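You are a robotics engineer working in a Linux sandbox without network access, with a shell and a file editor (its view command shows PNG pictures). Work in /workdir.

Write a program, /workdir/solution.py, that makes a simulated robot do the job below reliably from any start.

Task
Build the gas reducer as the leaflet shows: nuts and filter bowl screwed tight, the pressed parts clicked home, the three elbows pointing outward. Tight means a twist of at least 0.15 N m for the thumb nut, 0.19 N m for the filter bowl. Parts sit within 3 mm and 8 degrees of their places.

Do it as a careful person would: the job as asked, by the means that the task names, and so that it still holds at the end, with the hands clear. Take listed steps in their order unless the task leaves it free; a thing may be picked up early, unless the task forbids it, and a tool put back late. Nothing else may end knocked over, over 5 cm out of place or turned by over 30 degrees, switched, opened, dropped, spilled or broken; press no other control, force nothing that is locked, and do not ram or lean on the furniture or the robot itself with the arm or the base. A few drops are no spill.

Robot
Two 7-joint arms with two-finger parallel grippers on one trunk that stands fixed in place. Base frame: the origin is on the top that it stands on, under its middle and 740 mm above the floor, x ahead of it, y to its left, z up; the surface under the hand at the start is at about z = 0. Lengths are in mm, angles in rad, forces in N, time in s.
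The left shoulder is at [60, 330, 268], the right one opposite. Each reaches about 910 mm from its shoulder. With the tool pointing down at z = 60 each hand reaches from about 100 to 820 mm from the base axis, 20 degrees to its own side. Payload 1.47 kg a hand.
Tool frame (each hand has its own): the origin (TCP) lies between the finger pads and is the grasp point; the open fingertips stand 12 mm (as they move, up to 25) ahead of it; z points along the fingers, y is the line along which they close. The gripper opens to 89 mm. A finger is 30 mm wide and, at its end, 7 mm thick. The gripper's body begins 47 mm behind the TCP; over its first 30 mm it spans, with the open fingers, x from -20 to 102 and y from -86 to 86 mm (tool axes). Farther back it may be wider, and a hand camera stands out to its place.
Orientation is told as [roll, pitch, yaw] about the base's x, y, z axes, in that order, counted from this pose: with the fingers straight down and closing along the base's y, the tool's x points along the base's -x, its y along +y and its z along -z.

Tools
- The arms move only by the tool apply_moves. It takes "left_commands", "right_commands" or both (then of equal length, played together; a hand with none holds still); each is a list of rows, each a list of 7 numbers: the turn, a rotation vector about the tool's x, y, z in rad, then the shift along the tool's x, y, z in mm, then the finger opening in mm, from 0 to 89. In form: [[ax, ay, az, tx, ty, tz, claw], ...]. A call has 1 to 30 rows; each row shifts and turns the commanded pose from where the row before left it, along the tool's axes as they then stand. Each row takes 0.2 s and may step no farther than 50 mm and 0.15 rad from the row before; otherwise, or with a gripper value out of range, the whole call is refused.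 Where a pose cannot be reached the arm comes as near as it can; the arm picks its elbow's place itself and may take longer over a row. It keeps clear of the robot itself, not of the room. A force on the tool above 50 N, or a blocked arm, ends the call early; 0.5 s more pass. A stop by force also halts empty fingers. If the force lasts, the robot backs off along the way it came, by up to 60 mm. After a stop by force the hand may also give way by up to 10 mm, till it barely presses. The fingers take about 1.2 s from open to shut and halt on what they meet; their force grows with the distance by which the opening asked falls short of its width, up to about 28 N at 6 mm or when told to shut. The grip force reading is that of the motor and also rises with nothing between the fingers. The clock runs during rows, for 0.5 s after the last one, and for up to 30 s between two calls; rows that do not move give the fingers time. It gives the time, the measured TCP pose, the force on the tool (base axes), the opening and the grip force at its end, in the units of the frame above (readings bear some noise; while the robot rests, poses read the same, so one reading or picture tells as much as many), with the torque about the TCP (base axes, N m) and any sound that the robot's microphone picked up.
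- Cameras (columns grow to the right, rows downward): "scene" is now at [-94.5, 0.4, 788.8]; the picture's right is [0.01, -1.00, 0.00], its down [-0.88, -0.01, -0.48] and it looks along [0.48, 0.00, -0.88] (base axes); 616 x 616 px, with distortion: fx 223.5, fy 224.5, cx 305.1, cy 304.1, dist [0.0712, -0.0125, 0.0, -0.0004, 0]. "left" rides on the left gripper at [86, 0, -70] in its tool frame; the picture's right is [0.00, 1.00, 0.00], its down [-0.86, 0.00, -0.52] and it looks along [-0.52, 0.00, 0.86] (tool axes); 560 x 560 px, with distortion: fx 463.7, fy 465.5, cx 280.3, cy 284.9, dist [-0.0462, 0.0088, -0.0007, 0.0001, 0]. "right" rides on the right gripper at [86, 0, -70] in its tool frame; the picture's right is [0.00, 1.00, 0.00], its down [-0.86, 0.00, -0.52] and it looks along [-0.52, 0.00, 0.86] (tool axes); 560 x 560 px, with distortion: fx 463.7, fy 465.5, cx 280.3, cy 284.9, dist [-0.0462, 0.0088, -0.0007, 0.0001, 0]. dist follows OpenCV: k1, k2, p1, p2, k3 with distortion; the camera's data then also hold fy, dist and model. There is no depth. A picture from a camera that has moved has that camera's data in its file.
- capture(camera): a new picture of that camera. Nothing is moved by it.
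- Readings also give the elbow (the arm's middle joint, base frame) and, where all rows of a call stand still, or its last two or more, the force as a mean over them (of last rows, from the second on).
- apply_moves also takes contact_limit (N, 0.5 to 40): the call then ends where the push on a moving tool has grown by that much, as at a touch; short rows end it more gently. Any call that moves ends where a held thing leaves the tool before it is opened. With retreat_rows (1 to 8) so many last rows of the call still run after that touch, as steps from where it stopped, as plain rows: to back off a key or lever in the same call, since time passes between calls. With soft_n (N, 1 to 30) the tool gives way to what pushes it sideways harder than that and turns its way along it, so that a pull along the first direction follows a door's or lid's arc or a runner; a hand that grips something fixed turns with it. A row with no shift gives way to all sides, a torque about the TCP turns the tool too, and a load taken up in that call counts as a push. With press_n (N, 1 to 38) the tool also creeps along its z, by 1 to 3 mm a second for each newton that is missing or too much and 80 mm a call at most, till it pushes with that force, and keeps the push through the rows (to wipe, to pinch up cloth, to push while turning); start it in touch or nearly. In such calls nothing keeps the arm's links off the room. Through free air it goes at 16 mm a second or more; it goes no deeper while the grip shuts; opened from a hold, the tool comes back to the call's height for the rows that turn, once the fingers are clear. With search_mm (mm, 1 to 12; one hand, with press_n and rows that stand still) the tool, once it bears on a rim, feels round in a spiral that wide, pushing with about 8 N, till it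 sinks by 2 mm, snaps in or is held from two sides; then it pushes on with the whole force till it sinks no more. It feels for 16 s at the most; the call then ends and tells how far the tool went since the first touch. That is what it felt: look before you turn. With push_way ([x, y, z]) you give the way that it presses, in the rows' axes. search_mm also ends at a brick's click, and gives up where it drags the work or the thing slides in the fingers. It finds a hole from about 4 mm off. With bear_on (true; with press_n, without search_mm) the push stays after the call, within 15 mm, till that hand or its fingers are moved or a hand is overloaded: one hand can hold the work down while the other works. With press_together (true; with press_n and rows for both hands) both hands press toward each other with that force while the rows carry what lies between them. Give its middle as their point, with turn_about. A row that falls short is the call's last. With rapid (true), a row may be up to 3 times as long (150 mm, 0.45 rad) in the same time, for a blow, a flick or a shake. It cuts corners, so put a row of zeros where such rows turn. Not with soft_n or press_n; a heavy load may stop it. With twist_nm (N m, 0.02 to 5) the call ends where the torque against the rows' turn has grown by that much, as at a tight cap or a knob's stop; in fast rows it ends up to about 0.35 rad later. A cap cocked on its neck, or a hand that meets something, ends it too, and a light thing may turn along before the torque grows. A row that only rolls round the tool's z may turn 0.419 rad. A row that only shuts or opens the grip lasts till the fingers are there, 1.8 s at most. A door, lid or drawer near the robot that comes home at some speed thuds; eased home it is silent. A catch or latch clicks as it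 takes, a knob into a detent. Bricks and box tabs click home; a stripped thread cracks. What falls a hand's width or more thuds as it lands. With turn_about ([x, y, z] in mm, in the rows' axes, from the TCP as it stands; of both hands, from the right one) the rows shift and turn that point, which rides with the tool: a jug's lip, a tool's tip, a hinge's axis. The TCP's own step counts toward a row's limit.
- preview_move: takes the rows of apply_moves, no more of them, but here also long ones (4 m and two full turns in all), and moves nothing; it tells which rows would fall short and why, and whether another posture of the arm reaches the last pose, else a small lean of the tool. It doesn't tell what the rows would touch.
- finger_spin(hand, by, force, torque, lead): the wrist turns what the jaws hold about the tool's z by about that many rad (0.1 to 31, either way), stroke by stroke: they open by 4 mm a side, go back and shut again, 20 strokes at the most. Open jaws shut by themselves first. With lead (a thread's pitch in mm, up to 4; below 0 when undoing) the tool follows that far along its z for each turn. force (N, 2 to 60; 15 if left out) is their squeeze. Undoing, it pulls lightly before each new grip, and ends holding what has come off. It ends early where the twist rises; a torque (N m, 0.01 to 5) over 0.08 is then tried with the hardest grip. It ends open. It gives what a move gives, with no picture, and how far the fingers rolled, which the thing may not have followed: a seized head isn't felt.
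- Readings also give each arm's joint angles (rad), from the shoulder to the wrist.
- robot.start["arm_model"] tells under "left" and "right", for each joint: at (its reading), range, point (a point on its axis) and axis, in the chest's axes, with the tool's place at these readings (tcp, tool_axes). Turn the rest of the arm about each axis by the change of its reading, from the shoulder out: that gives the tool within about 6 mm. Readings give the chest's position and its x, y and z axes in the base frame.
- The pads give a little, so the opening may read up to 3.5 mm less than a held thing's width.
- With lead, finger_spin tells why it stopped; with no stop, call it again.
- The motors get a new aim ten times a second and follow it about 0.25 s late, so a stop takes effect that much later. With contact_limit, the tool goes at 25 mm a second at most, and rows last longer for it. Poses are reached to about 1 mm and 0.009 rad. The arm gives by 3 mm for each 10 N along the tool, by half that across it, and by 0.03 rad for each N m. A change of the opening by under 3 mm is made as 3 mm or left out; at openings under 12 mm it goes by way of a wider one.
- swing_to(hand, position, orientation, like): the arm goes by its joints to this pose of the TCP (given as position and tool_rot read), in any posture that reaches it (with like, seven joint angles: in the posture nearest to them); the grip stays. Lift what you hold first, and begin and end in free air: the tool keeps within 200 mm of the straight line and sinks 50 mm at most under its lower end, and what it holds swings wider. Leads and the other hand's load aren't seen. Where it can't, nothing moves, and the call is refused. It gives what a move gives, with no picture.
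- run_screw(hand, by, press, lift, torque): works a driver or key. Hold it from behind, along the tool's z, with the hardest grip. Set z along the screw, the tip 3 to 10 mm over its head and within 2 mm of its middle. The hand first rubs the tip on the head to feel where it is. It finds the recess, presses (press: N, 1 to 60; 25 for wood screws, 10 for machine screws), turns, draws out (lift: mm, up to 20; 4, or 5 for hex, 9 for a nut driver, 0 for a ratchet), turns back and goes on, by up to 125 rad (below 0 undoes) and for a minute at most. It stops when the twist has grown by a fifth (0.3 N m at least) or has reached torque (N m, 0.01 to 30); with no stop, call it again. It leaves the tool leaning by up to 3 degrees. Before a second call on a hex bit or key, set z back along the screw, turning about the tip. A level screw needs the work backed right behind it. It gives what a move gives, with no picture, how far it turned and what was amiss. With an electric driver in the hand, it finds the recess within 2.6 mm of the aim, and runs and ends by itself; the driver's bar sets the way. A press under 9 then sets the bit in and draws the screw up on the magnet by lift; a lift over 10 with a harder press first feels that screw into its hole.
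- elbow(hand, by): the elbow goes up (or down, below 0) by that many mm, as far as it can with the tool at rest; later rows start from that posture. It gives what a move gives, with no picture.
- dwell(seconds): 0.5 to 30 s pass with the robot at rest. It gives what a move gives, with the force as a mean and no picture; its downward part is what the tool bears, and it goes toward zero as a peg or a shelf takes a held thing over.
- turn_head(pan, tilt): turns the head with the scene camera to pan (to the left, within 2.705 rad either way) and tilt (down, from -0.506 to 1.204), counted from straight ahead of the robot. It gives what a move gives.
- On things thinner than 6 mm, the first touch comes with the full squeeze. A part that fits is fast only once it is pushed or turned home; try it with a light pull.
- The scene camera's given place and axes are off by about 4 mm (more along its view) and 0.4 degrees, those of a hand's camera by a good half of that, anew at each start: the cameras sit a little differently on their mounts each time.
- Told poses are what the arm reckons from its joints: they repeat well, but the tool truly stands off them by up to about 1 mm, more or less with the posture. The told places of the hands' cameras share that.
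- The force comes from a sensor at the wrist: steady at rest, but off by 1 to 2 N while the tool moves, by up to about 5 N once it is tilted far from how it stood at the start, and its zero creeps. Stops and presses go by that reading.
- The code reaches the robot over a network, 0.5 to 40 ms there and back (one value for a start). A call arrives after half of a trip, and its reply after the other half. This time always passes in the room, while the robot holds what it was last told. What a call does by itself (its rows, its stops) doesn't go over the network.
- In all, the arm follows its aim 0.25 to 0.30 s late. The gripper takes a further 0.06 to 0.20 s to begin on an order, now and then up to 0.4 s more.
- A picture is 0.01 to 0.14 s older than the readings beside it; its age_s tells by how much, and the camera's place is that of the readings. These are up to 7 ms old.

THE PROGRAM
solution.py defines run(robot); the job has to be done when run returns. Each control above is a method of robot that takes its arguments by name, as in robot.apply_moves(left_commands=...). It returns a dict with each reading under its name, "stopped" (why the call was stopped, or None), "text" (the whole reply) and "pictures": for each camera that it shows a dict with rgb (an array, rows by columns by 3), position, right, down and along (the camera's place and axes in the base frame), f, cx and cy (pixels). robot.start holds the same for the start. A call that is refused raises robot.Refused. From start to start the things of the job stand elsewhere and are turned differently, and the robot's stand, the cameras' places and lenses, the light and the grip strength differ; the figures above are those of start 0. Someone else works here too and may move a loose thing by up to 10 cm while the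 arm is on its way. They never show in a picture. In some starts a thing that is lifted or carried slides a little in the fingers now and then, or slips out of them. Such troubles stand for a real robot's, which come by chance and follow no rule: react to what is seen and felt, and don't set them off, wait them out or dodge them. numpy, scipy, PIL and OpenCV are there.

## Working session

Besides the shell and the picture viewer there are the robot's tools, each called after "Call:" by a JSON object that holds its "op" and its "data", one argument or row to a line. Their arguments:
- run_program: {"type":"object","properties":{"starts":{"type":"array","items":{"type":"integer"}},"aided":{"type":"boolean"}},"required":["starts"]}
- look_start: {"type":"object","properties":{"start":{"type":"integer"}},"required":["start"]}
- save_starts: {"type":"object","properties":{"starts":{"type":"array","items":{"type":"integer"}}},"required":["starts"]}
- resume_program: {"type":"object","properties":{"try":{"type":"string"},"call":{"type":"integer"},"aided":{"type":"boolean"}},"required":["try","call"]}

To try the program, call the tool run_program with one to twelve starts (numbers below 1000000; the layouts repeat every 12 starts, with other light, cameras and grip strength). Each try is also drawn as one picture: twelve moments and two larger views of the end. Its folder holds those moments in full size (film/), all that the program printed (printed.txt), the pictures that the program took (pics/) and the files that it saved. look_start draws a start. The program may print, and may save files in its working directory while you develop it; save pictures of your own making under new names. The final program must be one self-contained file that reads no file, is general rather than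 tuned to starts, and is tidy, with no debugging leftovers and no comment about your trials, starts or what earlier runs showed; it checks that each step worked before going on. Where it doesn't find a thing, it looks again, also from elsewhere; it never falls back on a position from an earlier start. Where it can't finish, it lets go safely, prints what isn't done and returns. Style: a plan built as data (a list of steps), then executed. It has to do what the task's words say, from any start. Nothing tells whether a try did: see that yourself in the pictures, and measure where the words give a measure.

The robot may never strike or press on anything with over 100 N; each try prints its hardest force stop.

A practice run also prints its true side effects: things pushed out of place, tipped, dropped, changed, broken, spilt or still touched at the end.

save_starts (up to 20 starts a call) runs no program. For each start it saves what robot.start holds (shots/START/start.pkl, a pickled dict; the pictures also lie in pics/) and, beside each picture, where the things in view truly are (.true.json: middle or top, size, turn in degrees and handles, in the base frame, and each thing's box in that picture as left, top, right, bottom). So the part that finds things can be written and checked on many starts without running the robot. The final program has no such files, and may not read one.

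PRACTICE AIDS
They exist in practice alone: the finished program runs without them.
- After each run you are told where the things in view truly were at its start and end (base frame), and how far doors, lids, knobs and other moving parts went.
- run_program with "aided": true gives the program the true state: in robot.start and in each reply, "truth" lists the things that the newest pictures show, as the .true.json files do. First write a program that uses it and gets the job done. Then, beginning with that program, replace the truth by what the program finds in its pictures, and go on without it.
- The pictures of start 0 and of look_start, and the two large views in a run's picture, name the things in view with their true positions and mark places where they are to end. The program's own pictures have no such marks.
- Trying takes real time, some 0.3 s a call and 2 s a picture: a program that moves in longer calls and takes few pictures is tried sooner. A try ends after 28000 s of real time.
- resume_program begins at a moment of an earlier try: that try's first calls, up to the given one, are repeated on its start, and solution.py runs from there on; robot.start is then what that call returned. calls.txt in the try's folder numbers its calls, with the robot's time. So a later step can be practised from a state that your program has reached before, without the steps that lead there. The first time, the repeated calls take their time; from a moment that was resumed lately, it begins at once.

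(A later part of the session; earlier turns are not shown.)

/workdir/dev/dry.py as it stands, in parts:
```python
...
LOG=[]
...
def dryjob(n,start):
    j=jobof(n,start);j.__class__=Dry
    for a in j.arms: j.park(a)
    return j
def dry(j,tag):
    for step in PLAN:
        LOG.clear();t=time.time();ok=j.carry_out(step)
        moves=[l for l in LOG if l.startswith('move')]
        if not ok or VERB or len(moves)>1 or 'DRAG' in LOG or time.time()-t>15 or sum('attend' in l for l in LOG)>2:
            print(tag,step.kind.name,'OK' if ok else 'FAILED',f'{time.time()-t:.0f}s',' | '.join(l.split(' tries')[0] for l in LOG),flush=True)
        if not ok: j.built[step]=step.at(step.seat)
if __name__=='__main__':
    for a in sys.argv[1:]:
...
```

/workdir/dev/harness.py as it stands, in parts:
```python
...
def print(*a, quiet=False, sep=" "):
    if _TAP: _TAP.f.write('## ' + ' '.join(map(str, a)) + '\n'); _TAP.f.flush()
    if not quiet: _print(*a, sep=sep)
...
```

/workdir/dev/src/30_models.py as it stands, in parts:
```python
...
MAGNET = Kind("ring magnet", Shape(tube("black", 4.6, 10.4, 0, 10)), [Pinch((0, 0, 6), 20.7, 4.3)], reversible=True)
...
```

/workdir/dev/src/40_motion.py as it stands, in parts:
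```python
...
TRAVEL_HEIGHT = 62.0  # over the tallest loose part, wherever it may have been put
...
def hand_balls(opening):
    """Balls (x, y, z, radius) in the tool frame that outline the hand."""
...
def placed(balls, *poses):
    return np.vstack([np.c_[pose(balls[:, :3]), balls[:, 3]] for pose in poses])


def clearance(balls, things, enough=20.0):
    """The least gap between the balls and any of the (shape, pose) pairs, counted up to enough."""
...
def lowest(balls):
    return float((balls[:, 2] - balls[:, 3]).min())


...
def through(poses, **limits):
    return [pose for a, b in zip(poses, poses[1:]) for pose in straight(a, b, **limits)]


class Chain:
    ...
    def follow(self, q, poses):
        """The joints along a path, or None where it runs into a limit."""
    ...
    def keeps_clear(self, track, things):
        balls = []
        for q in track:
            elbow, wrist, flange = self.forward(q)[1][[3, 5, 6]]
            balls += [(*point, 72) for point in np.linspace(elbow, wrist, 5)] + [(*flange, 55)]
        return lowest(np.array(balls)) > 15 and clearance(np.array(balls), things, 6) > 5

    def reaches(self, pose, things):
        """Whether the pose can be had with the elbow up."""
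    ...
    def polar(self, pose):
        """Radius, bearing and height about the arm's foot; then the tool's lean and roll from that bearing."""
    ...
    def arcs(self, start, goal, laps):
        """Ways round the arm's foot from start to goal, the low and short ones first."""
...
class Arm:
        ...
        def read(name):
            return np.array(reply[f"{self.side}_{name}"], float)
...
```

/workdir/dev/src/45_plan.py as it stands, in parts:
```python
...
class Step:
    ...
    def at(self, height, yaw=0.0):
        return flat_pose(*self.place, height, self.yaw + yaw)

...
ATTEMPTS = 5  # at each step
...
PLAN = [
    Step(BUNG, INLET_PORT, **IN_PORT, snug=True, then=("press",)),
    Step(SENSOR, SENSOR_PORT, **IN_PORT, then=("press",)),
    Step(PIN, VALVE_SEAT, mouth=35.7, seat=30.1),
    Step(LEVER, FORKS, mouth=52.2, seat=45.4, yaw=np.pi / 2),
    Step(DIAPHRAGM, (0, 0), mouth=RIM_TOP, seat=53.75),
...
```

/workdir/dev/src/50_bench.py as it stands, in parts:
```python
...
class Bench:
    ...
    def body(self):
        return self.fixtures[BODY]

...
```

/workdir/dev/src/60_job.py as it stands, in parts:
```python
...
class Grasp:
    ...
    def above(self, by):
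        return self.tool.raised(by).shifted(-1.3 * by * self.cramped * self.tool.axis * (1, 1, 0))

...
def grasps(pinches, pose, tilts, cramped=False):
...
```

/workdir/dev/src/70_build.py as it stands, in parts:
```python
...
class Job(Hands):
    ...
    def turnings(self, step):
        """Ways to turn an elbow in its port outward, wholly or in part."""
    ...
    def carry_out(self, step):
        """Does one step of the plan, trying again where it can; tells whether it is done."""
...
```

```bash
cd /workdir; cat >> dev/dry.py <<'E'
def why(self, goal, things, then=(), start=None, outline=None):
    pose, q = start or (self.aim, self.q); out=[]
    outline = self.outline() if outline is None else outline
    ends, things = placed(outline, pose, goal), [*things, self.chain.neighbour]
    room, height = clearance(ends, things, 16) - 1.5, min(lowest(ends) - 2, TRAVEL_HEIGHT)
    onward, crowding = through([goal, *then]), self.chain.crowding([pose, goal]) + 4
    for path in self.chain.arcs(pose, goal, 0):
        swept = placed(outline, *through([pose] + path, step=14)); track = self.chain.follow(q, path + onward)
        out.append('C' if (self.chain.crowding(path) > crowding).any() else 'L' if lowest(swept) < height else 'R' if clearance(swept, things, room + 0.1) < room else ('J' if self.chain.follow(q,path) else 'j') if not track else 'K' if not self.chain.keeps_clear(track[::-2], things) else '+')
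    return ''.join(out)+f' room {room:.0f} q{q.round(1)} {self.chain.polar(pose).round(1)}->{self.chain.polar(goal).round(1)}'
def trace():
    orig=Arm.routes
    def routes(s,*a,**k):
        got=False
        for r in orig(s,*a,**k): got=True; yield r
        if not got: print('   ',s.side,why(s,*a,**k))
    Arm.routes=routes
E
python3 - <<'E'
s=open('/workdir/dev/dry.py').read()
i=s.index("if __name__=='__main__':");k=s.index('def why(')
open('/workdir/dev/dry.py','w').write(s[:i]+s[k:]+s[i:k].replace("if __name__=='__main__':","if sys.argv[0].endswith('dry.py'):"))
E
cat > /tmp/v.py <<'E'
exec(open('/workdir/dev/dry.py').read())
j=dryjob(23,31)
for st in PLAN[:11]: j.carry_out(st)
trace(); ATTEMPTS=1
j.carry_out(PLAN[11])
E
python3 /tmp/v.py | awk 'NR<4 || NR%16==0' | head -12
cat > /tmp/v.py <<'E'
exec(open('/workdir/dev/dry.py').read())
j=dryjob(23,31)
for st in PLAN[:14]: j.built[st]=st.at(st.seat)
j.loose=[p for p in j.loose if p.kind in [s.kind for s in PLAN[14:]]]
trace(); ATTEMPTS=1
j.carry_out(PLAN[14]);print(LOG)
st=PLAN[16]; j.built[PLAN[15]]=PLAN[15].at(32)
for e in (-1.4,-1.05,-.7):
    j.built[st]=st.at(33.3,e)
    print(e,[(round(w.opening),round(w.price,1),round(clearance(placed(hand_balls(round(w.opening)),*[j.body@t for t in w.tools]),j.things(st)),1)) for w in j.turnings(st) if clearance(placed(hand_balls(round(w.opening)),*[j.body@t for t in w.tools]),j.things(st))>-1])
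E
python3 /tmp/v.py
```

```text
    right jjjjjjjjjjjjj room 14 q[ 1.9 -1.8 -0.3  1.8 -1.7  2.9  1. ] [430.   -0.7 330.    0.    0.    3.1]->[330.8  -0.2 112.    0.    0.    2.5]
    right jjjjjjjjjjjjj room 14 q[ 1.9 -1.8 -0.3  1.8 -1.7  2.9  1. ] [430.   -0.7 330.    0.    0.    3.1]->[334.1  -0.1 112.    0.    0.    2.9]
    right jjjjjjjjjjjjj room 14 q[ 1.9 -1.8 -0.3  1.8 -1.7  2.9  1. ] [430.   -0.7 330.    0.    0.    3.1]->[325.1  -0.2 112.    0.    0.    2.1]
    right jjjjjjjjjjjjj room 14 q[ 1.8 -2.  -1.1  2.6 -1.6  2.4  2.7] [313.3  -0.1 113.2  -0.3  -0.    1.7]->[314.6  -0.1  89.6   0.    0.    4.1]
    right jjjjjjjjjjjjj room 14 q[ 1.8 -2.  -1.1  2.6 -1.6  2.4  2.7] [313.3  -0.1 113.2  -0.3  -0.    1.7]->[314.6  -0.1  89.6   0.    0.    1.7]
    right jjjjjjjjjjjjj room 14 q[ 1.8 -2.  -1.1  2.6 -1.6  2.4  2.7] [313.3  -0.1 113.2  -0.3  -0.    1.7]->[314.6  -0.1  89.6   0.    0.    4.1]
    right jjjjjjjjjjjjj room 14 q[ 1.8 -2.  -1.1  2.6 -1.6  2.4  2.7] [313.3  -0.1 113.2  -0.3  -0.    1.7]->[314.6  -0.1  89.6   0.    0.    1.4]
    right jjjjjjjjjjjjj room 14 q[ 1.8 -2.  -1.1  2.6 -1.6  2.4  2.7] [313.3  -0.1 113.2  -0.3  -0.    1.7]->[314.6  -0.1  89.6   0.    0.    4.3]
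    right jjjjjjjjjjjjj room 14 q[ 1.8 -2.  -1.1  2.6 -1.6  2.4  2.7] [313.3  -0.1 113.2  -0.3  -0.    1.7]->[314.6  -0.1  89.6   0.    0.    5.4]
    right jjjjjjjjjjjjj room 14 q[ 1.8 -2.  -1.1  2.6 -1.6  2.4  2.7] [313.3  -0.1 113.2  -0.3  -0.    1.7]->[314.6  -0.1  89.5   0.    0.    3.3]
    right jjjjjjjjjjjjj room 14 q[ 1.8 -2.  -1.1  2.6 -1.6  2.4  2.7] [313.3  -0.1 113.2  -0.3  -0.    1.7]->[314.6  -0.1  89.5   0.    0.    3.7]
['no move 0', 'move right yaw -3.4 tilt -0.45 open 28.7 to [165. 105.   0.] yaw -2.36 tries 1 price 18.3 effort 5.2 sprawl 0.13 0.15', 'move right yaw -1.05 tilt 0.0 open 34.7 to [345. 187.  65.] yaw -1.05 tries 1 price 2.4 effort 0.3 sprawl 0.06 0.16']
-1.4 [(25, 0.6, -0.8), (25, 2.4, -0.8), (25, 3.6, -0.8), (25, 4.8, -0.8), (25, 1.0, -0.2), (25, 2.8, -0.2), (25, 4.0, -0.2), (25, 5.2, -0.2), (25, 0.6, -0.8), (25, 2.4, -0.8), (25, 3.6, -0.8), (25, 4.8, -0.8), (25, 1.0, -0.2), (25, 2.8, -0.2), (25, 4.0, -0.2), (25, 5.2, -0.2)]
-1.05 [(25, 0.6, 2.2), (25, 2.4, 2.2), (25, 3.6, 2.2), (25, 4.8, 2.2), (25, 1.0, 4.6), (25, 2.8, 4.6), (25, 4.0, 4.6), (25, 5.2, 4.6), (25, 0.6, 2.2), (25, 2.4, 2.2), (25, 3.6, 2.2), (25, 4.8, 2.2), (25, 1.0, 4.6), (25, 2.8, 4.6), (25, 4.0, 4.6), (25, 5.2, 4.6), (46, 2.6, 1.6), (46, 4.4, 1.6), (46, 5.6, 1.6), (46, 6.8, 1.6), (46, 3.0, 1.9), (46, 4.8, 1.9), (46, 6.0, 1.9), (46, 7.2, 1.9), (46, 2.6, 1.6), (46, 4.4, 1.6), (46, 5.6, 1.6), (46, 6.8, 1.6), (46, 3.0, 1.9), (46, 4.8, 1.9), (46, 6.0, 1.9), (46, 7.2, 1.9)]
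-0.7 [(25, 0.0, 1.7), (25, 1.8, 1.7), (25, 3.0, 1.7), (25, 4.2, 1.7), (25, 0.6, 6.6), (25, 2.4, 6.6), (25, 3.6, 6.6), (25, 4.8, 6.6), (25, 1.0, 7.5), (25, 2.8, 7.5), (25, 4.0, 7.5), (25, 5.2, 7.5), (25, 0.0, 1.7), (25, 1.8, 1.7), (25, 3.0, 1.7), (25, 4.2, 1.7), (25, 0.6, 6.6), (25, 2.4, 6.6), (25, 3.6, 6.6), (25, 4.8, 6.6), (25, 1.0, 7.5), (25, 2.8, 7.5), (25, 4.0, 7.5), (25, 5.2, 7.5), (46, 2.0, 5.1), (46, 3.8, 5.1), (46, 5.0, 5.1), (46, 6.2, 5.1), (46, 2.6, 7.1), (46, 4.4, 7.1), (46, 5.6, 7.1), (46, 6.8, 7.1), (46, 2.6, 0.6), (46, 4.4, 0.6), (46, 5.6, 0.6), (46, 6.8, 0.6), (46, 3.0, 9.2), (46, 4.8, 9.2), (46, 6.0, 9.2), (46, 7.2, 9.2), (46, 2.0, 5.1), (46, 3.8, 5.1), (46, 5.0, 5.1), (46, 6.2, 5.1), (46, 2.6, 0.6), (46, 4.4, 0.6), (46, 5.6, 0.6), (46, 6.8, 0.6), (46, 2.6, 7.1), (46, 4.4, 7.1), (46, 5.6, 7.1), (46, 6.8, 7.1), (46, 3.0, 9.2), (46, 4.8, 9.2), (46, 6.0, 9.2), (46, 7.2, 9.2)]
```

```bash
cd /workdir; cat > /tmp/v.py <<'E'
exec(open('/workdir/dev/dry.py').read())
j=dryjob(23,31)
for st in PLAN[:16]: j.built[st]=st.at(st.seat)
st=PLAN[16]
j.built[st]=st.at(33.3,-1.4)
def worst(B,T,things,n=3):
    out=[(round(clearance(p[None],[th]),1),k,b) for t in T for b,p in zip(B,placed(B,t)) for k,th in enumerate(things)]
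    return sorted(out,key=first)[:n]
j.loose=[p for p in j.loose if p.kind is MAGNET]
for w in j.turnings(st):
    if w.opening>40 and w.price==2: print(worst(hand_balls(46),[j.body@w.tools[0]],j.things(st),2))
part=j.loose[0];c=j.arms[0].chain;things=j.things(part)
for g in grasps(MAGNET.pinches,part.pose,(-.45,-.52,-.6),True):
    if abs(c.polar(g.tool)[5]-np.pi)<.3: print(g.tilt,c.polar(g.tool)[5].round(2),[round(clearance(placed(hand_balls(o),g.above(u)),things),1) for o in (21,29,35) for u in (0,12,30,60)],c.reaches(g.tool,things))
E
python3 /tmp/v.py
```

```text
[(-2.8, 13, array([  7.87, -26.3 ,  11.19,   3.4 ])), (-2.7, 3, array([  3.93, -26.3 ,  19.99,   3.4 ]))]
[(-2.8, 13, array([-7.87, 26.3 , 11.19,  3.4 ])), (-2.7, 3, array([-3.93, 26.3 , 19.99,  3.4 ]))]
-0.45 2.94 [0.5, 2.2, 8.5, 20.0, 0.8, 2.4, 8.9, 20.0, 0.9, 2.7, 9.2, 20.0] False
-0.52 2.94 [-0.2, 2.3, 10.6, 20.0, 0.1, 2.8, 11.0, 20.0, 0.5, 2.9, 11.3, 20.0] False
-0.6 2.94 [-0.7, 2.8, 13.2, 18.4, -0.3, 3.2, 13.6, 18.4, -0.1, 3.5, 14.0, 18.4] False
-0.45 3.19 [1.7, 3.2, 9.6, 20.0, 1.9, 3.4, 10.0, 20.0, 2.5, 4.1, 10.5, 20.0] False
-0.52 3.19 [1.1, 3.5, 11.7, 20.0, 1.3, 3.7, 12.1, 20.0, 2.0, 4.2, 12.5, 20.0] False
-0.6 3.19 [0.6, 3.9, 14.4, 20.0, 0.8, 4.2, 14.7, 20.0, 1.5, 4.7, 15.2, 20.0] False
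-0.45 3.44 [-1.5, 0.4, 6.1, 20.0, -1.9, -0.4, 5.4, 20.0, -2.7, -0.8, 5.1, 20.0] False
-0.52 3.44 [-2.2, 0.5, 8.2, 20.0, -2.3, -0.4, 7.5, 20.0, -3.0, -0.9, 7.3, 20.0] False
-0.6 3.43 [-1.9, 0.9, 10.7, 20.0, -1.8, 0.0, 10.0, 20.0, -3.1, -0.3, 9.9, 20.0] False
```

```bash
cd /workdir && wc -l dev/src/*.py dev/*.py && cat dev/src/00_head.py dev/src/10_geometry.py dev/src/15_shapes.py
```

```text
    13 dev/src/00_head.py
    98 dev/src/10_geometry.py
   153 dev/src/15_shapes.py
   238 dev/src/20_view.py
   140 dev/src/30_models.py
   190 dev/src/35_scan.py
   329 dev/src/40_motion.py
    51 dev/src/45_plan.py
   231 dev/src/50_bench.py
   356 dev/src/60_job.py
   294 dev/src/70_build.py
    48 dev/base0.py
    76 dev/dry.py
    15 dev/e1.py
    20 dev/e10.py
    41 dev/e2.py
     5 dev/e3.py
    32 dev/e4.py
    39 dev/e5.py
    31 dev/e6.py
    29 dev/e7.py
     9 dev/e8.py
     2 dev/e9.py
    41 dev/fitbody.py
    39 dev/fitparts.py
    52 dev/harness.py
    14 dev/mont.py
     4 dev/sub.py
    32 dev/testscan.py
   113 dev/tools.py
  2735 total
"""Builds the gas reducer as its leaflet shows."""

import copy
import itertools
from dataclasses import dataclass, field
from functools import cached_property, lru_cache, partial

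import cv2
import numpy as np
from scipy import ndimage
from scipy.spatial import ConvexHull, cKDTree
from scipy.spatial.transform import Rotation

# ---------------------------------------------------------------- geometry

EX, EY, EZ = np.eye(3)
DOWN = np.diag([-1.0, 1.0, -1.0])


def first(entry):
    return entry[0]


def vec(*values):
    return np.array(values, float)


def norm(v):
    return float(np.linalg.norm(v))


def unit(v):
    return v / np.maximum(np.linalg.norm(v, axis=-1, keepdims=True), 1e-12)


def wrap(angle, period=2 * np.pi):
    return (angle + period / 2) % period - period / 2


def turn(rotvec):
    return cv2.Rodrigues(np.asarray(rotvec, float))[0]


def rotvec(R):
    return Rotation.from_matrix(R).as_rotvec()


def angle_between(a, b):
    return float(np.arccos(np.clip(unit(a) @ unit(b), -1, 1)))


def heading(v):
    return float(np.arctan2(v[1], v[0]))


def toward(angle):
    return vec(np.cos(angle), np.sin(angle), 0)


def yaws(count):
    return np.arange(count) * 2 * np.pi / count


def swing(a, b):
    """The shortest turn that takes direction a to direction b."""
    return turn(unit(np.cross(a, b)) * angle_between(a, b))


def attitude(yaw, tilt=0.0):
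    """Tool axes; a positive tilt raises the camera's side of the hand."""
    return turn(EZ * yaw) @ turn(EY * tilt) @ DOWN


class Pose:
    def __init__(self, p=(0, 0, 0), R=None):
        self.p = np.array(p, float)
        self.R = np.eye(3) if R is None else np.array(R, float)

    def __call__(self, points):
        return np.asarray(points, float) @ self.R.T + self.p

    def __matmul__(self, other):
        return Pose(self(other.p), self.R @ other.R)

    @property
    def inv(self):
        return Pose(-self.R.T @ self.p, self.R.T)

    @property
    def axis(self):
        return self.R[:, 2]

    @property
    def yaw(self):
        return heading(self.R[:, 1]) - np.pi / 2

    def shifted(self, by):
        return Pose(self.p + by, self.R)

    def raised(self, by):
        return self.shifted(EZ * by)

    def turned(self, by, about):
        Q = turn(by)
        return Pose(about + Q @ (self.p - about), Q @ self.R)


def flat_pose(x, y, z=0.0, yaw=0.0):
    return Pose((x, y, z), turn(EZ * yaw))


# ---------------------------------------------------------------- shapes

@dataclass
class Piece:
    """A skin of quadrilaterals: corners[i, j] is corner j of ring i, rings counted from the underside."""
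    corners: np.ndarray
    colour: str
    smooth: bool = True
    drawn: bool = True

    def at(self, pose):
        return Piece(pose(self.corners), self.colour, self.smooth, self.drawn)

    @cached_property
    def dots(self):
        """The corners, and further points along the long edges."""
        here = self.corners.reshape(-1, 3)
        return np.vstack([here] + [spread(here, np.roll(self.corners, 1, k).reshape(-1, 3), 15)[0] for k in (0, 1)])


def lathe(colour, profile, x=0.0, y=0.0, sides=None, drawn=True):
    """A turned piece from (radius, height) pairs that run out along the underside, up, and in along the top."""
    r, z = np.array(profile, float).T
    count = sides or (24 if r.max() < 14 else 48)
    a = np.arange(count) * 2 * np.pi / count
    r = r * (1 if sides else 1 + 3.3 / count ** 2)
    corners = np.stack([np.outer(r, np.cos(a)) + x, np.outer(r, np.sin(a)) + y, np.outer(z, np.ones(count))], -1)
    return Piece(corners, colour, not sides, drawn)


def rod(colour, radius, z0, z1, x=0.0, y=0.0, bevel=0.0, **options):
    edge = [(radius, z1 - bevel), (radius - bevel, z1)] if bevel else [(radius, z1)]
    return lathe(colour, [(0, z0), (radius, z0), *edge, (0, z1)], x, y, **options)


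def tube(colour, inner, outer, z0, z1, x=0.0, y=0.0):
    half = (z0 + z1) / 2
    return lathe(colour, [(inner, half), (inner, z0), (outer, z0), (outer, z1), (inner, z1), (inner, half)], x, y)


def brick(colour, x0, x1, y0, y1, z0, z1, drawn=True):
    (x0, x1), (y0, y1) = sorted((x0, x1)), sorted((y0, y1))
    ring = np.array([(x0, y0), (x1, y0), (x1, y1), (x0, y1)], float)
    middle = np.tile(ring.mean(0), (4, 1))
    rings = [np.c_[xy, np.full(4, z)] for xy, z in ((middle, z0), (ring, z0), (ring, z1), (middle, z1))]
    return Piece(np.array(rings), colour, False, drawn)


def wedge(colour, toe, heel, half_width, z0, z1):
    """A piece that rises along x from its toe to its upright heel."""
    piece = brick(colour, toe, heel, -half_width, half_width, z0, z1)
    piece.corners[2:, :, 0] = heel - (heel - piece.corners[2:, :, 0]) * 0.005
    return piece


def spread(starts, ends, spacing):
    """Evenly spaced points on line segments, with the segment and the length that each stands for."""
    lengths = np.linalg.norm(ends - starts, axis=1)
    counts = np.where(lengths > 0.05, np.maximum(1, np.round(lengths / spacing)), 0).astype(int)
    owner = np.repeat(np.arange(len(starts)), counts)
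    share = (np.arange(counts.sum()) - np.repeat(np.cumsum(counts) - counts, counts) + 0.5) / counts[owner]
    return starts[owner] + (ends - starts)[owner] * share[:, None], owner, (lengths / np.maximum(counts, 1))[owner]


class Shape:
    def __init__(self, *pieces, spacing=1.6):
        self.pieces, self.spacing = pieces, spacing
        quads, normals, colours, edges = [], [], [], []
        for piece in pieces:
            here, beside = piece.corners, np.roll(piece.corners, -1, 1)
            quad = np.stack([here[:-1], beside[:-1], beside[1:], here[1:]], 2)
            normal = unit(np.cross(quad[:, :, 2] - quad[:, :, 0], quad[:, :, 3] - quad[:, :, 1]))
            quads.append(quad.reshape(-1, 4, 3))
            normals.append(normal.reshape(-1, 3))
            colours += [piece.colour] * len(quads[-1])
            rings = (here[1:-1], beside[1:-1], normal[:-1], normal[1:], True)
            seams = (here[:-1], here[1:], np.roll(normal, 1, 1), normal, not piece.smooth)
            for *arrays, creased in (rings, seams) if piece.drawn else ():
                a, b, left, right = (array.reshape(-1, 3) for array in arrays)
                points, i, lengths = spread(a, b, spacing)
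                sharp = creased & ((left * right).sum(1) < 0.8)
                edges.append((points, unit(b - a)[i], left[i], right[i], sharp[i], lengths))
        self.quads, self.normals = np.vstack(quads), np.vstack(normals)
        self.palette, self.colours = np.unique(colours, return_inverse=True)
        self.points, self.ways, self.left, self.right, self.sharp, self.lengths = map(np.concatenate, zip(*edges))
        self.corners = np.unique(self.quads.reshape(-1, 3).round(2), axis=0)
        self.middle = (self.corners.min(0) + self.corners.max(0)) / 2
        self.half = self.corners.max(0) - self.middle
        self.radius = float(np.linalg.norm(self.corners - self.middle, axis=1).max())

    @cached_property
    def patches(self):
        """Points spread over the surface, with their normals, colours and areas."""
        a, b, c, d = self.quads.transpose(1, 0, 2)
        low, high = (a + b) / 2, (c + d) / 2
        middles, strip, heights = spread(low, high, self.spacing)
        share = np.linalg.norm(middles - low[strip], axis=1) / np.linalg.norm(high - low, axis=1)[strip]
        starts, ends = (u[strip] + (v - u)[strip] * share[:, None] for u, v in ((a, d), (b, c)))
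        points, row, widths = spread(starts, ends, self.spacing)
        return points, self.normals[strip[row]], self.colours[strip[row]], widths * heights[row]

    def thinned(self, spacing):
        points = np.r_[self.corners, self.points, self.patches[0]]
        return points[np.unique((points / spacing).round(), axis=0, return_index=True)[1]]

    @cached_property
    def balls(self):
        points = self.thinned(5)
        return np.c_[points, np.zeros(len(points))]

    @cached_property
    def tree(self):
        return cKDTree(self.thinned(1.5))

    @cached_property
    def weight_centre(self):
        points, _, _, areas = self.patches
        return np.average(points, 0, areas)

    def resting(self, R, xy, floor=0.0):
        """The pose, turned by R, that has the middle over xy and the lowest point on the floor."""
        return Pose((*(xy[:2] - (R @ self.middle)[:2]), floor - (self.corners @ R[2]).min()), R)

    def hides(self, eye, points):
        """Which points lie behind this shape as seen from the eye, all in the shape's own frame."""
        hidden = np.zeros(len(points), bool)
        sight = points - eye
        reach = np.linalg.norm(sight, axis=1)
        sight = sight / reach[:, None]
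        near = np.flatnonzero(np.linalg.norm(np.cross(sight, self.middle - eye), axis=1) < self.radius)
        offsets = ((self.quads[:, 0] - eye) * self.normals).sum(1)
        facing = offsets < 0
        corners, normals, offsets = unit(self.quads[facing] - eye), self.normals[facing], offsets[facing]
        centres = unit(corners.sum(1))
        i, j = np.nonzero(sight[near] @ centres.T >= np.einsum("qck,qk->qc", corners, centres).min(1))
        i = near[i]
        walls = np.cross(corners, np.roll(corners, -1, 1))
        inside = (np.einsum("nck,nk->nc", walls[j], sight[i]) <= 1e-12).all(1)
        slope = np.minimum((normals[j] * sight[i]).sum(1), -1e-9)
        hidden[i[inside & (offsets[j] / slope < reach[i] - 0.7)]] = True
        return hidden


@lru_cache(maxsize=64)
def finger_shape(opening, margin=0.0):
    tip, half, m = tip_reach(opening), opening / 2, margin
    return Shape(*(brick("black", -wide - m, wide + m, side * (half + inner - m), side * (half + outer + m),
                         tip - back, tip - front + m)
                   for side in (-1, 1)
                   for wide, inner, outer, front, back in ((15, 0, 6.5, 0, 41), (8, 6, 12.5, 10, 41),
                                                           (16, 0, 19, 39, 75), (8, 12, 48, 44, 85))))
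```

```bash
cd /workdir && cat dev/src/40_motion.py dev/src/45_plan.py
```

```text
# ---------------------------------------------------------------- the hand and what it must not meet

TRAVEL_HEIGHT = 62.0  # over the tallest loose part, wherever it may have been put


class Trouble(Exception):
    """A step did not go as meant; it may be tried again."""


def tip_reach(opening):
    """How far the fingertips stand ahead of the TCP."""
    return float(np.sqrt(55.0 ** 2 - (opening / 2 - 9) ** 2) - 30.0)


@lru_cache(maxsize=64)
def hand_balls(opening):
    """Balls (x, y, z, radius) in the tool frame that outline the hand."""
    tip, half = tip_reach(opening), opening / 2
    balls = []
    for side in (-1, 1):
        balls += [(x, side * (half + 3.3), tip - back, 3.4)
                  for x in np.linspace(-11.8, 11.8, 7) for back in (3.2, 7, 12, 19, 27, 36)]
        balls += [(x, side * (half + 9.8), tip - back, 3.3) for x in (-7, 0, 7) for back in (12, 17, 23, 30, 37)]
        balls += [(x, side * (half + 11), tip - 47, 7) for x in (-9, 0, 9)]
        balls += [(0, side * (half + out), tip - back, 9) for out, back in ((24, 61), (40, 71), (32, 86))]
    balls += [(0, y, z, r) for z, r, wide in ((-70, 24, 29), (-95, 31, 22), (-125, 38, 10)) for y in (-wide, 0, wide)]
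    balls += [(-44, y, z, 15) for y in (-7, 7) for z in (-92, -110)]
    balls += [(95, 0, -85, 20), (72, 0, -102, 12), (52, 0, -115, 12)]
    balls += [(0, 0, -160, 46), (0, 0, -200, 51), (0, 0, -242, 54)]
    return np.array(balls, float)


def placed(balls, *poses):
    return np.vstack([np.c_[pose(balls[:, :3]), balls[:, 3]] for pose in poses])


def clearance(balls, things, enough=20.0):
    """The least gap between the balls and any of the (shape, pose) pairs, counted up to enough."""
    gap = enough
    for shape, pose in things:
        local = (balls[:, :3] - pose.p) @ pose.R
        near = (np.abs(local - shape.middle) - shape.half).max(1) < balls[:, 3] + gap
        if near.any():
            distances, _ = shape.tree.query(local[near], distance_upper_bound=balls[near, 3].max() + gap)
            gap = min(gap, float((distances - balls[near, 3]).min()))
    return gap


def lowest(balls):
    return float((balls[:, 2] - balls[:, 3]).min())


# ---------------------------------------------------------------- arms

def straight(a, b, step=45.0, angle=0.14):
    """Poses from a (left out) to b, each within one row of the one before."""
    about = rotvec(a.R.T @ b.R)
    count = int(max(1, np.ceil(norm(b.p - a.p) / step), np.ceil(norm(about) / angle)))
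    return [Pose(a.p + (b.p - a.p) * t, a.R @ turn(about * t)) for t in np.arange(1, count + 1) / count]


def through(poses, **limits):
    return [pose for a, b in zip(poses, poses[1:]) for pose in straight(a, b, **limits)]


class Chain:
    """The arm's kinematics. Like the arm itself, it follows a path with the least joint motion."""

    def __init__(self, model, chest):
        self.zero = np.array(model["at"], float)
        self.range = np.array(model["range"], float)
        self.points = chest(model["point"])
        self.axes = unit(np.array(model["axis"], float) @ chest.R.T)
        self.tool = chest @ Pose(model["tcp"], np.array(model["tool_axes"]).T)
        self.foot = self.points[0] * (1, 1, 0)
        self.neighbour = SHOULDER_ZONE, Pose(self.foot * (1, -1, 0))

    def forward(self, q):
        R, t = np.eye(3), np.zeros(3)
        points, axes = np.empty((7, 3)), np.empty((7, 3))
        for i in range(7):
            points[i], axes[i] = R @ self.points[i] + t, R @ self.axes[i]
            R = R @ turn(self.axes[i] * (q[i] - self.zero[i]))
            t = points[i] - R @ self.points[i]
        return Pose(t, R) @ self.tool, points, axes

    def solve(self, q, goal, tidy=0):
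        """Joints near q that reach the goal; for the first tidy rounds the elbow is also drawn upright."""
        for i in range(tidy + 12):
            tool, points, axes = self.forward(q)
            error = np.r_[(goal.p - tool.p) / 1000, cv2.Rodrigues(goal.R @ tool.R.T)[0].ravel()]
            if i >= tidy and norm(error) < 3e-4:
                return q
            J = np.r_[np.cross(axes, tool.p - points).T / 1000, axes.T]
            wish = -0.3 * q * (0, 0, 1, 0, 0, 0, 0) * (i < tidy)
            step = wish + J.T @ np.linalg.solve(J @ J.T + 1e-5 * np.eye(6), error - J @ wish)
            q = q + step * min(1.0, 0.5 / max(norm(step), 1e-9))
        return None

    def slack(self, q):
        """How far the joints are from their limits, the arm from stretched, and the wrist from over the shoulder."""
        wrist = self.forward(q)[1][5] - self.foot
        return min(*(q - self.range[:, 0]), *(self.range[:, 1] - q), q[3] - 0.45, (norm(wrist[:2]) - 100) / 300)

    @staticmethod
    def sprawl(q):
        """How far the elbow lies over to one side, from 0 for upright to 1 for level."""
        return abs(np.sin(q[1]) * np.sin(q[2]))

    def follow(self, q, poses):
        """The joints along a path, or None where it runs into a limit."""
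        track, least = [], min(0.04, self.slack(q) - 0.005)
        for pose in poses:
            before, q = q, self.solve(q, pose)
            if q is None or np.abs(q - before).max() > 0.7 or self.slack(q) < least:
                return None
            track.append(q)
        return track

    def keeps_clear(self, track, things):
        balls = []
        for q in track:
            elbow, wrist, flange = self.forward(q)[1][[3, 5, 6]]
            balls += [(*point, 72) for point in np.linspace(elbow, wrist, 5)] + [(*flange, 55)]
        return lowest(np.array(balls)) > 15 and clearance(np.array(balls), things, 6) > 5

    def reaches(self, pose, things):
        """Whether the pose can be had with the elbow up."""
        out = pose((0, 0, -190)) - self.foot
        if not 150 < norm(out[:2]) < 730 or clearance(placed(hand_balls(50), pose), [self.neighbour], 3) < 2:
            return False
        q = vec(heading(out), 0.2, 0, 2.0, 0, 1.0, self.polar(pose)[5] - np.pi)
        q[[0, 6]] *= self.axes[0, 2], -self.axes[0, 2]
        q = self.solve(q, pose, tidy=8)
        return q is not None and self.slack(q) > 0.06 and self.keeps_clear([q], things)

    def polar(self, pose):
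        """Radius, bearing and height about the arm's foot; then the tool's lean and roll from that bearing."""
        out = pose.p - self.foot
        bearing = heading(out)
        R = turn(-EZ * bearing) @ pose.R
        lean = swing(-EZ, R[:, 2])
        roll = Pose(R=lean.T @ R).yaw % (2 * np.pi)
        return vec(norm(out[:2]), bearing, out[2], *rotvec(lean)[:2], roll)

    def from_polar(self, values):
        radius, bearing, height, lean_x, lean_y, roll = values
        B = turn(EZ * bearing)
        return Pose(self.foot + B @ vec(radius, 0, height), B @ turn((lean_x, lean_y, 0)) @ attitude(roll))

    def crowding(self, poses):
        """By how much the hand comes nearer to the other arm or to the head's pole than the robot likes."""
        palms = np.array([pose((15, 0, -90))[:2] for pose in poses])
        posts = ((self.foot[:2] * (1, -1), 215), (np.zeros(2), 150))
        return np.array([max(0.0, room - np.linalg.norm(palms - post, axis=1).min()) for post, room in posts])

    def arcs(self, start, goal, laps):
        """Ways round the arm's foot from start to goal, the low and short ones first."""
        a, b = self.polar(start), self.polar(goal)
        b[5] += 2 * np.pi * laps
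        courses = [[a, b]]
        for rise in (0, 50, 110, 200):
            over_a, over_b = a.copy(), b.copy()
            over_a[2] = over_b[2] = max(a[2], b[2]) + rise
            ring = [np.r_[340, over_a[1:]], np.r_[340, over_b[1:]]]
            courses += [[a, over_a, over_b, b], [a, *ring, b], [a, over_a, *ring, over_b, b]]
        for stations in courses:
            poses = [start]
            for u, v in zip(stations, stations[1:]):
                d = v - u
                length = norm((d[0], d[1] * max(u[0], v[0]), d[2]))
                count = int(np.ceil(max(length / 44, norm((d[3], d[4], d[5] + d[1])) / 0.125) - 0.01))
                poses += [self.from_polar(u + d * (i + 1) / count) for i in range(count)]
            yield through(poses) or [goal]


class Arm:
    def __init__(self, robot, side):
        self.robot, self.side = robot, side
        start = robot.start
        chest = Pose(start["chest position"], np.array(start["chest axes"]).T)
        self.chain = Chain(start["arm_model"][side], chest)
        self.sign = float(np.sign(self.chain.foot[1]))
        self.mount = Mount()
        self.load = None  # the part in the fingers, with its pose in the tool frame
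        self.clicks = 0
        self.trail = []  # the last way travelled
        self.note(start)
        self.unloaded = self.force  # the force reading before the last touch
        self.claw = min(89.0, self.width)

    def note(self, reply):
        def read(name):
            return np.array(reply[f"{self.side}_{name}"], float)
        self.pose = Pose(read("position"), Rotation.from_euler("xyz", read("tool_rot")).as_matrix() @ DOWN)
        self.q, self.force, self.width = read("joint angles"), read("wrist_force"), float(read("grip_width"))
        self.aim = self.pose  # the commanded pose, from which rows count
        self.clicks += any(sound in reply["text"].partition("heard:")[2].partition("\n")[0] for sound in ("snap", "click"))
        if "left the tool" in (reply.get("stopped") or ""):
            self.load = None
        return reply

    def rows(self, poses):
        steps = [a.inv @ b for a, b in zip([self.aim] + poses, poses)]
        return [[*map(float, rotvec(step.R)), *map(float, step.p), float(self.claw)] for step in steps]

    def send(self, rows, **options):
        for i in range(0, len(rows), 30):
            aim, batch = self.aim, rows[i:i + 30]
            for row in batch:
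                aim = aim @ Pose(row[3:6], turn(row[:3]))
            reply = self.note(self.robot.apply_moves(**{f"{self.side}_commands": batch}, **options))
            if reply["stopped"] or "out of reach" in reply["text"]:
                break
            if np.any([row[:6] for row in batch[-2:]]):
                self.aim = aim
        return reply

    def still(self, count):
        return [[0.0] * 6 + [float(self.claw)]] * count

    def line(self, goal, step=45.0, rest=0, **options):
        return self.send(self.rows(straight(self.aim, goal, step)) + self.still(rest), **options)

    def rise(self, by, rest=0):
        return self.line(self.aim.raised(by), step=15, rest=rest)

    def feel(self, goal):
        """Creeps toward the goal and tells whether a touch stopped it."""
        self.unloaded = self.force
        return bool(self.line(goal, step=1.2, contact_limit=3)["stopped"])

    def push(self, force):
        """Presses down. The arm gives outward under load, so the push is aimed a little toward its foot."""
        way = unit(0.3 * unit((self.chain.foot - self.pose.p) * (1, 1, 0)) - EZ)
        return self.send(self.still(8), press_n=force, push_way=(way @ self.pose.R).tolist())

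    def relax(self):
        """Gives way till the tool bears no more than it did before the touch."""
        for _ in range(6):
            if norm(self.force - self.unloaded) > 1.6:
                self.line(self.aim.shifted((self.force - self.unloaded) * (0.2, 0.2, 0.36)), rest=3)

    def grip(self, opening):
        self.claw = float(np.clip(opening, 0, 89))
        return self.send(self.still(3))

    def look(self):
        picture = self.robot.capture(camera=self.side)["pictures"][self.side]
        return View(picture, self.mount, self.pose, self.width)

    def links(self, with_hand=True):
        """The arm as a row of (shape, pose) pairs."""
        joints = np.vstack([self.chain.forward(self.q)[1][[1, 2, 3, 5, 6]], self.pose((0, 0, -60))])
        joints = joints if with_hand else joints[:3]
        points = np.r_[joints, spread(joints[:-1], joints[1:], 60)[0]]
        return [(ARM_FOOT, Pose(self.chain.foot))] + [(ARM_LINK, Pose(point)) for point in points]

    def outline(self):
        balls = np.vstack([hand_balls(opening) for opening in {round(self.width), round(max(self.width, self.claw))}])
        return np.r_[balls, placed(self.load.kind.shape.balls, self.load.pose)] if self.load else balls

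    def permits(self, *legs):
        """Asks the robot whether it would keep clear of itself on these legs of a path."""
        legs = [leg for leg in legs if leg]
        stride = sum(map(len, legs)) // (30 - len(legs)) + 1
        poses = [pose for leg in legs for pose in leg[::-stride][::-1]]
        try:
            reply = self.robot.preview_move(**{f"{self.side}_commands": self.rows(poses)})
        except self.robot.Refused:
            return False
        return "fall short" not in reply["text"]

    def routes(self, goal, things, then=(), start=None, outline=None):
        """Clear ways to the goal, each with its straight sequel through the poses in then and the last joints."""
        pose, q = start or (self.aim, self.q)
        outline = self.outline() if outline is None else outline
        ends, things = placed(outline, pose, goal), [*things, self.chain.neighbour]
        room, height = clearance(ends, things, 16) - 1.5, min(lowest(ends) - 2, TRAVEL_HEIGHT)
        onward, crowding = through([goal, *then]), self.chain.crowding([pose, goal]) + 4
        roll = self.chain.polar(goal)[5] - self.chain.polar(pose)[5]
        for laps in (0, -np.sign(roll)):
            for path in self.chain.arcs(pose, goal, laps):
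                if (self.chain.crowding(path) > crowding).any():
                    continue
                swept = placed(outline, *through([pose] + path, step=14))
                if lowest(swept) < height or clearance(swept, things, room + 0.1) < room:
                    continue
                track = self.chain.follow(q, path + onward)
                if track and self.chain.keeps_clear(track[::-2], things):
                    yield path, onward, track[-1]
                elif laps:
                    break

    def route(self, goal, things, then=(), tries=12):
        ways = itertools.islice(self.routes(goal, things, then), tries)
        return next((path for path, onward, _ in ways if self.permits(path, onward)), None)

    def travel(self, path, rest=2):
        self.trail = [self.aim] + path
        reply = self.send(self.rows(path) + self.still(rest))
        if reply["stopped"]:
            raise Trouble(f"the {self.side} arm was stopped: {reply['stopped']}")
        if norm(self.pose.p - path[-1].p) > 12 or norm(rotvec(self.pose.R.T @ path[-1].R)) > 0.08:
            raise Trouble(f"the {self.side} arm fell short")

    def way_back(self, things):
        """The end of the last way travelled, backward, as far as it is clear."""
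        if not self.trail:
            return []
        here = int(np.argmin([norm(pose.p - self.aim.p) + 200 * norm(pose.R - self.aim.R) for pose in self.trail]))
        lift, outline = max(0.0, self.aim.p[2] - self.trail[here].p[2]), self.outline()
        path, self.trail = through([self.aim] + [pose.raised(lift) for pose in self.trail[here::-1][:10]]), []
        return list(itertools.takewhile(lambda pose: clearance(placed(outline, pose), things) > 10
                                        and lowest(placed(outline, pose)) > TRAVEL_HEIGHT - 10, path))

    def tidy_elbow(self):
        """Brings the elbow back upright where it has drifted."""
        like = self.chain.solve(self.q, self.pose, tidy=40)
        if like is None or self.chain.slack(like) < 0.05 or np.abs(like - self.q).max() < 0.3:
            return
        angles = Rotation.from_matrix(self.pose.R @ DOWN).as_euler("xyz")
        try:
            self.note(self.robot.swing_to(hand=self.side, position=self.pose.p.tolist(),
                                          orientation=angles.tolist(), like=like.tolist()))
        except self.robot.Refused:
            pass


# ---------------------------------------------------------------- the plan

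@dataclass(eq=False)
class Step:
    """A part, its place on the body and what is done to it once it is set in. Heights are those of its underside."""
    kind: Kind
    place: tuple
    mouth: float  # where it first meets its guide on the way down
    seat: float  # where it is home
    proud: float = 0.0  # how far above its seat it stands when it is only set in
    snug: bool = False  # whether it has to be pushed even so far
    leeway: float = 1.3  # how much too high it may be felt without a search for the way in
    then: tuple = ()
    yaw: float = 0.0
    pitch: float = 0.0
    torque: float = 0.0

    def at(self, height, yaw=0.0):
        return flat_pose(*self.place, height, self.yaw + yaw)

    def admits(self, pose):
        """Whether a part in this pose is set in as it should be."""
        off = pose.p - self.at(self.seat).p
        return norm(off[:2]) < 2.5 and -3 < off[2] < self.proud + 2.8 + 2 * self.snug and pose.axis[2] > np.cos(0.12)


ATTEMPTS = 5  # at each step
TORQUE_MARGIN = 1.5
UPRIGHT_ONLY = (PIN, COVER, NUT, CAP)  # set in with the fingers straight down
IN_PORT = dict(mouth=PORT_TOP, seat=PORT_TOP - 9, proud=1.5)

PLAN = [
    Step(BUNG, INLET_PORT, **IN_PORT, snug=True, then=("press",)),
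    Step(SENSOR, SENSOR_PORT, **IN_PORT, then=("press",)),
    Step(PIN, VALVE_SEAT, mouth=35.7, seat=30.1),
    Step(LEVER, FORKS, mouth=52.2, seat=45.4, yaw=np.pi / 2),
    Step(DIAPHRAGM, (0, 0), mouth=RIM_TOP, seat=53.75),
    Step(SPRING, (0, 0), mouth=75.75, seat=57.75),
    Step(SPRING_SEAT, (0, 0), mouth=87.45, seat=82.45),
    Step(COVER, (0, 0), mouth=72.0, seat=59.2),
    *(Step(NUT, stud, mouth=72.0, seat=65.5, proud=5.8, leeway=-3, then=("screw",), pitch=1.0, torque=0.15)
      for stud in STUDS),
    Step(CAP, (0, 0), mouth=112.2, seat=103.1, proud=1.7, then=("press",)),
    Step(ELEMENT, FILTER_POST, mouth=75.5, seat=37.8),
    Step(MAGNET, FILTER_POST, mouth=75.5, seat=63.8),
    Step(BOWL, FILTER_POST, mouth=37.8, seat=32.0, proud=4.3, leeway=4, then=("screw",), pitch=1.5, torque=0.19),
    Step(GAS_ELBOW, GAS_PORT, **IN_PORT, then=("point", "press"), yaw=np.pi),
    *(Step(WATER_ELBOW, port, **IN_PORT, then=("point", "press"), yaw=-np.pi / 2) for port in WATER_PORTS),
]
```

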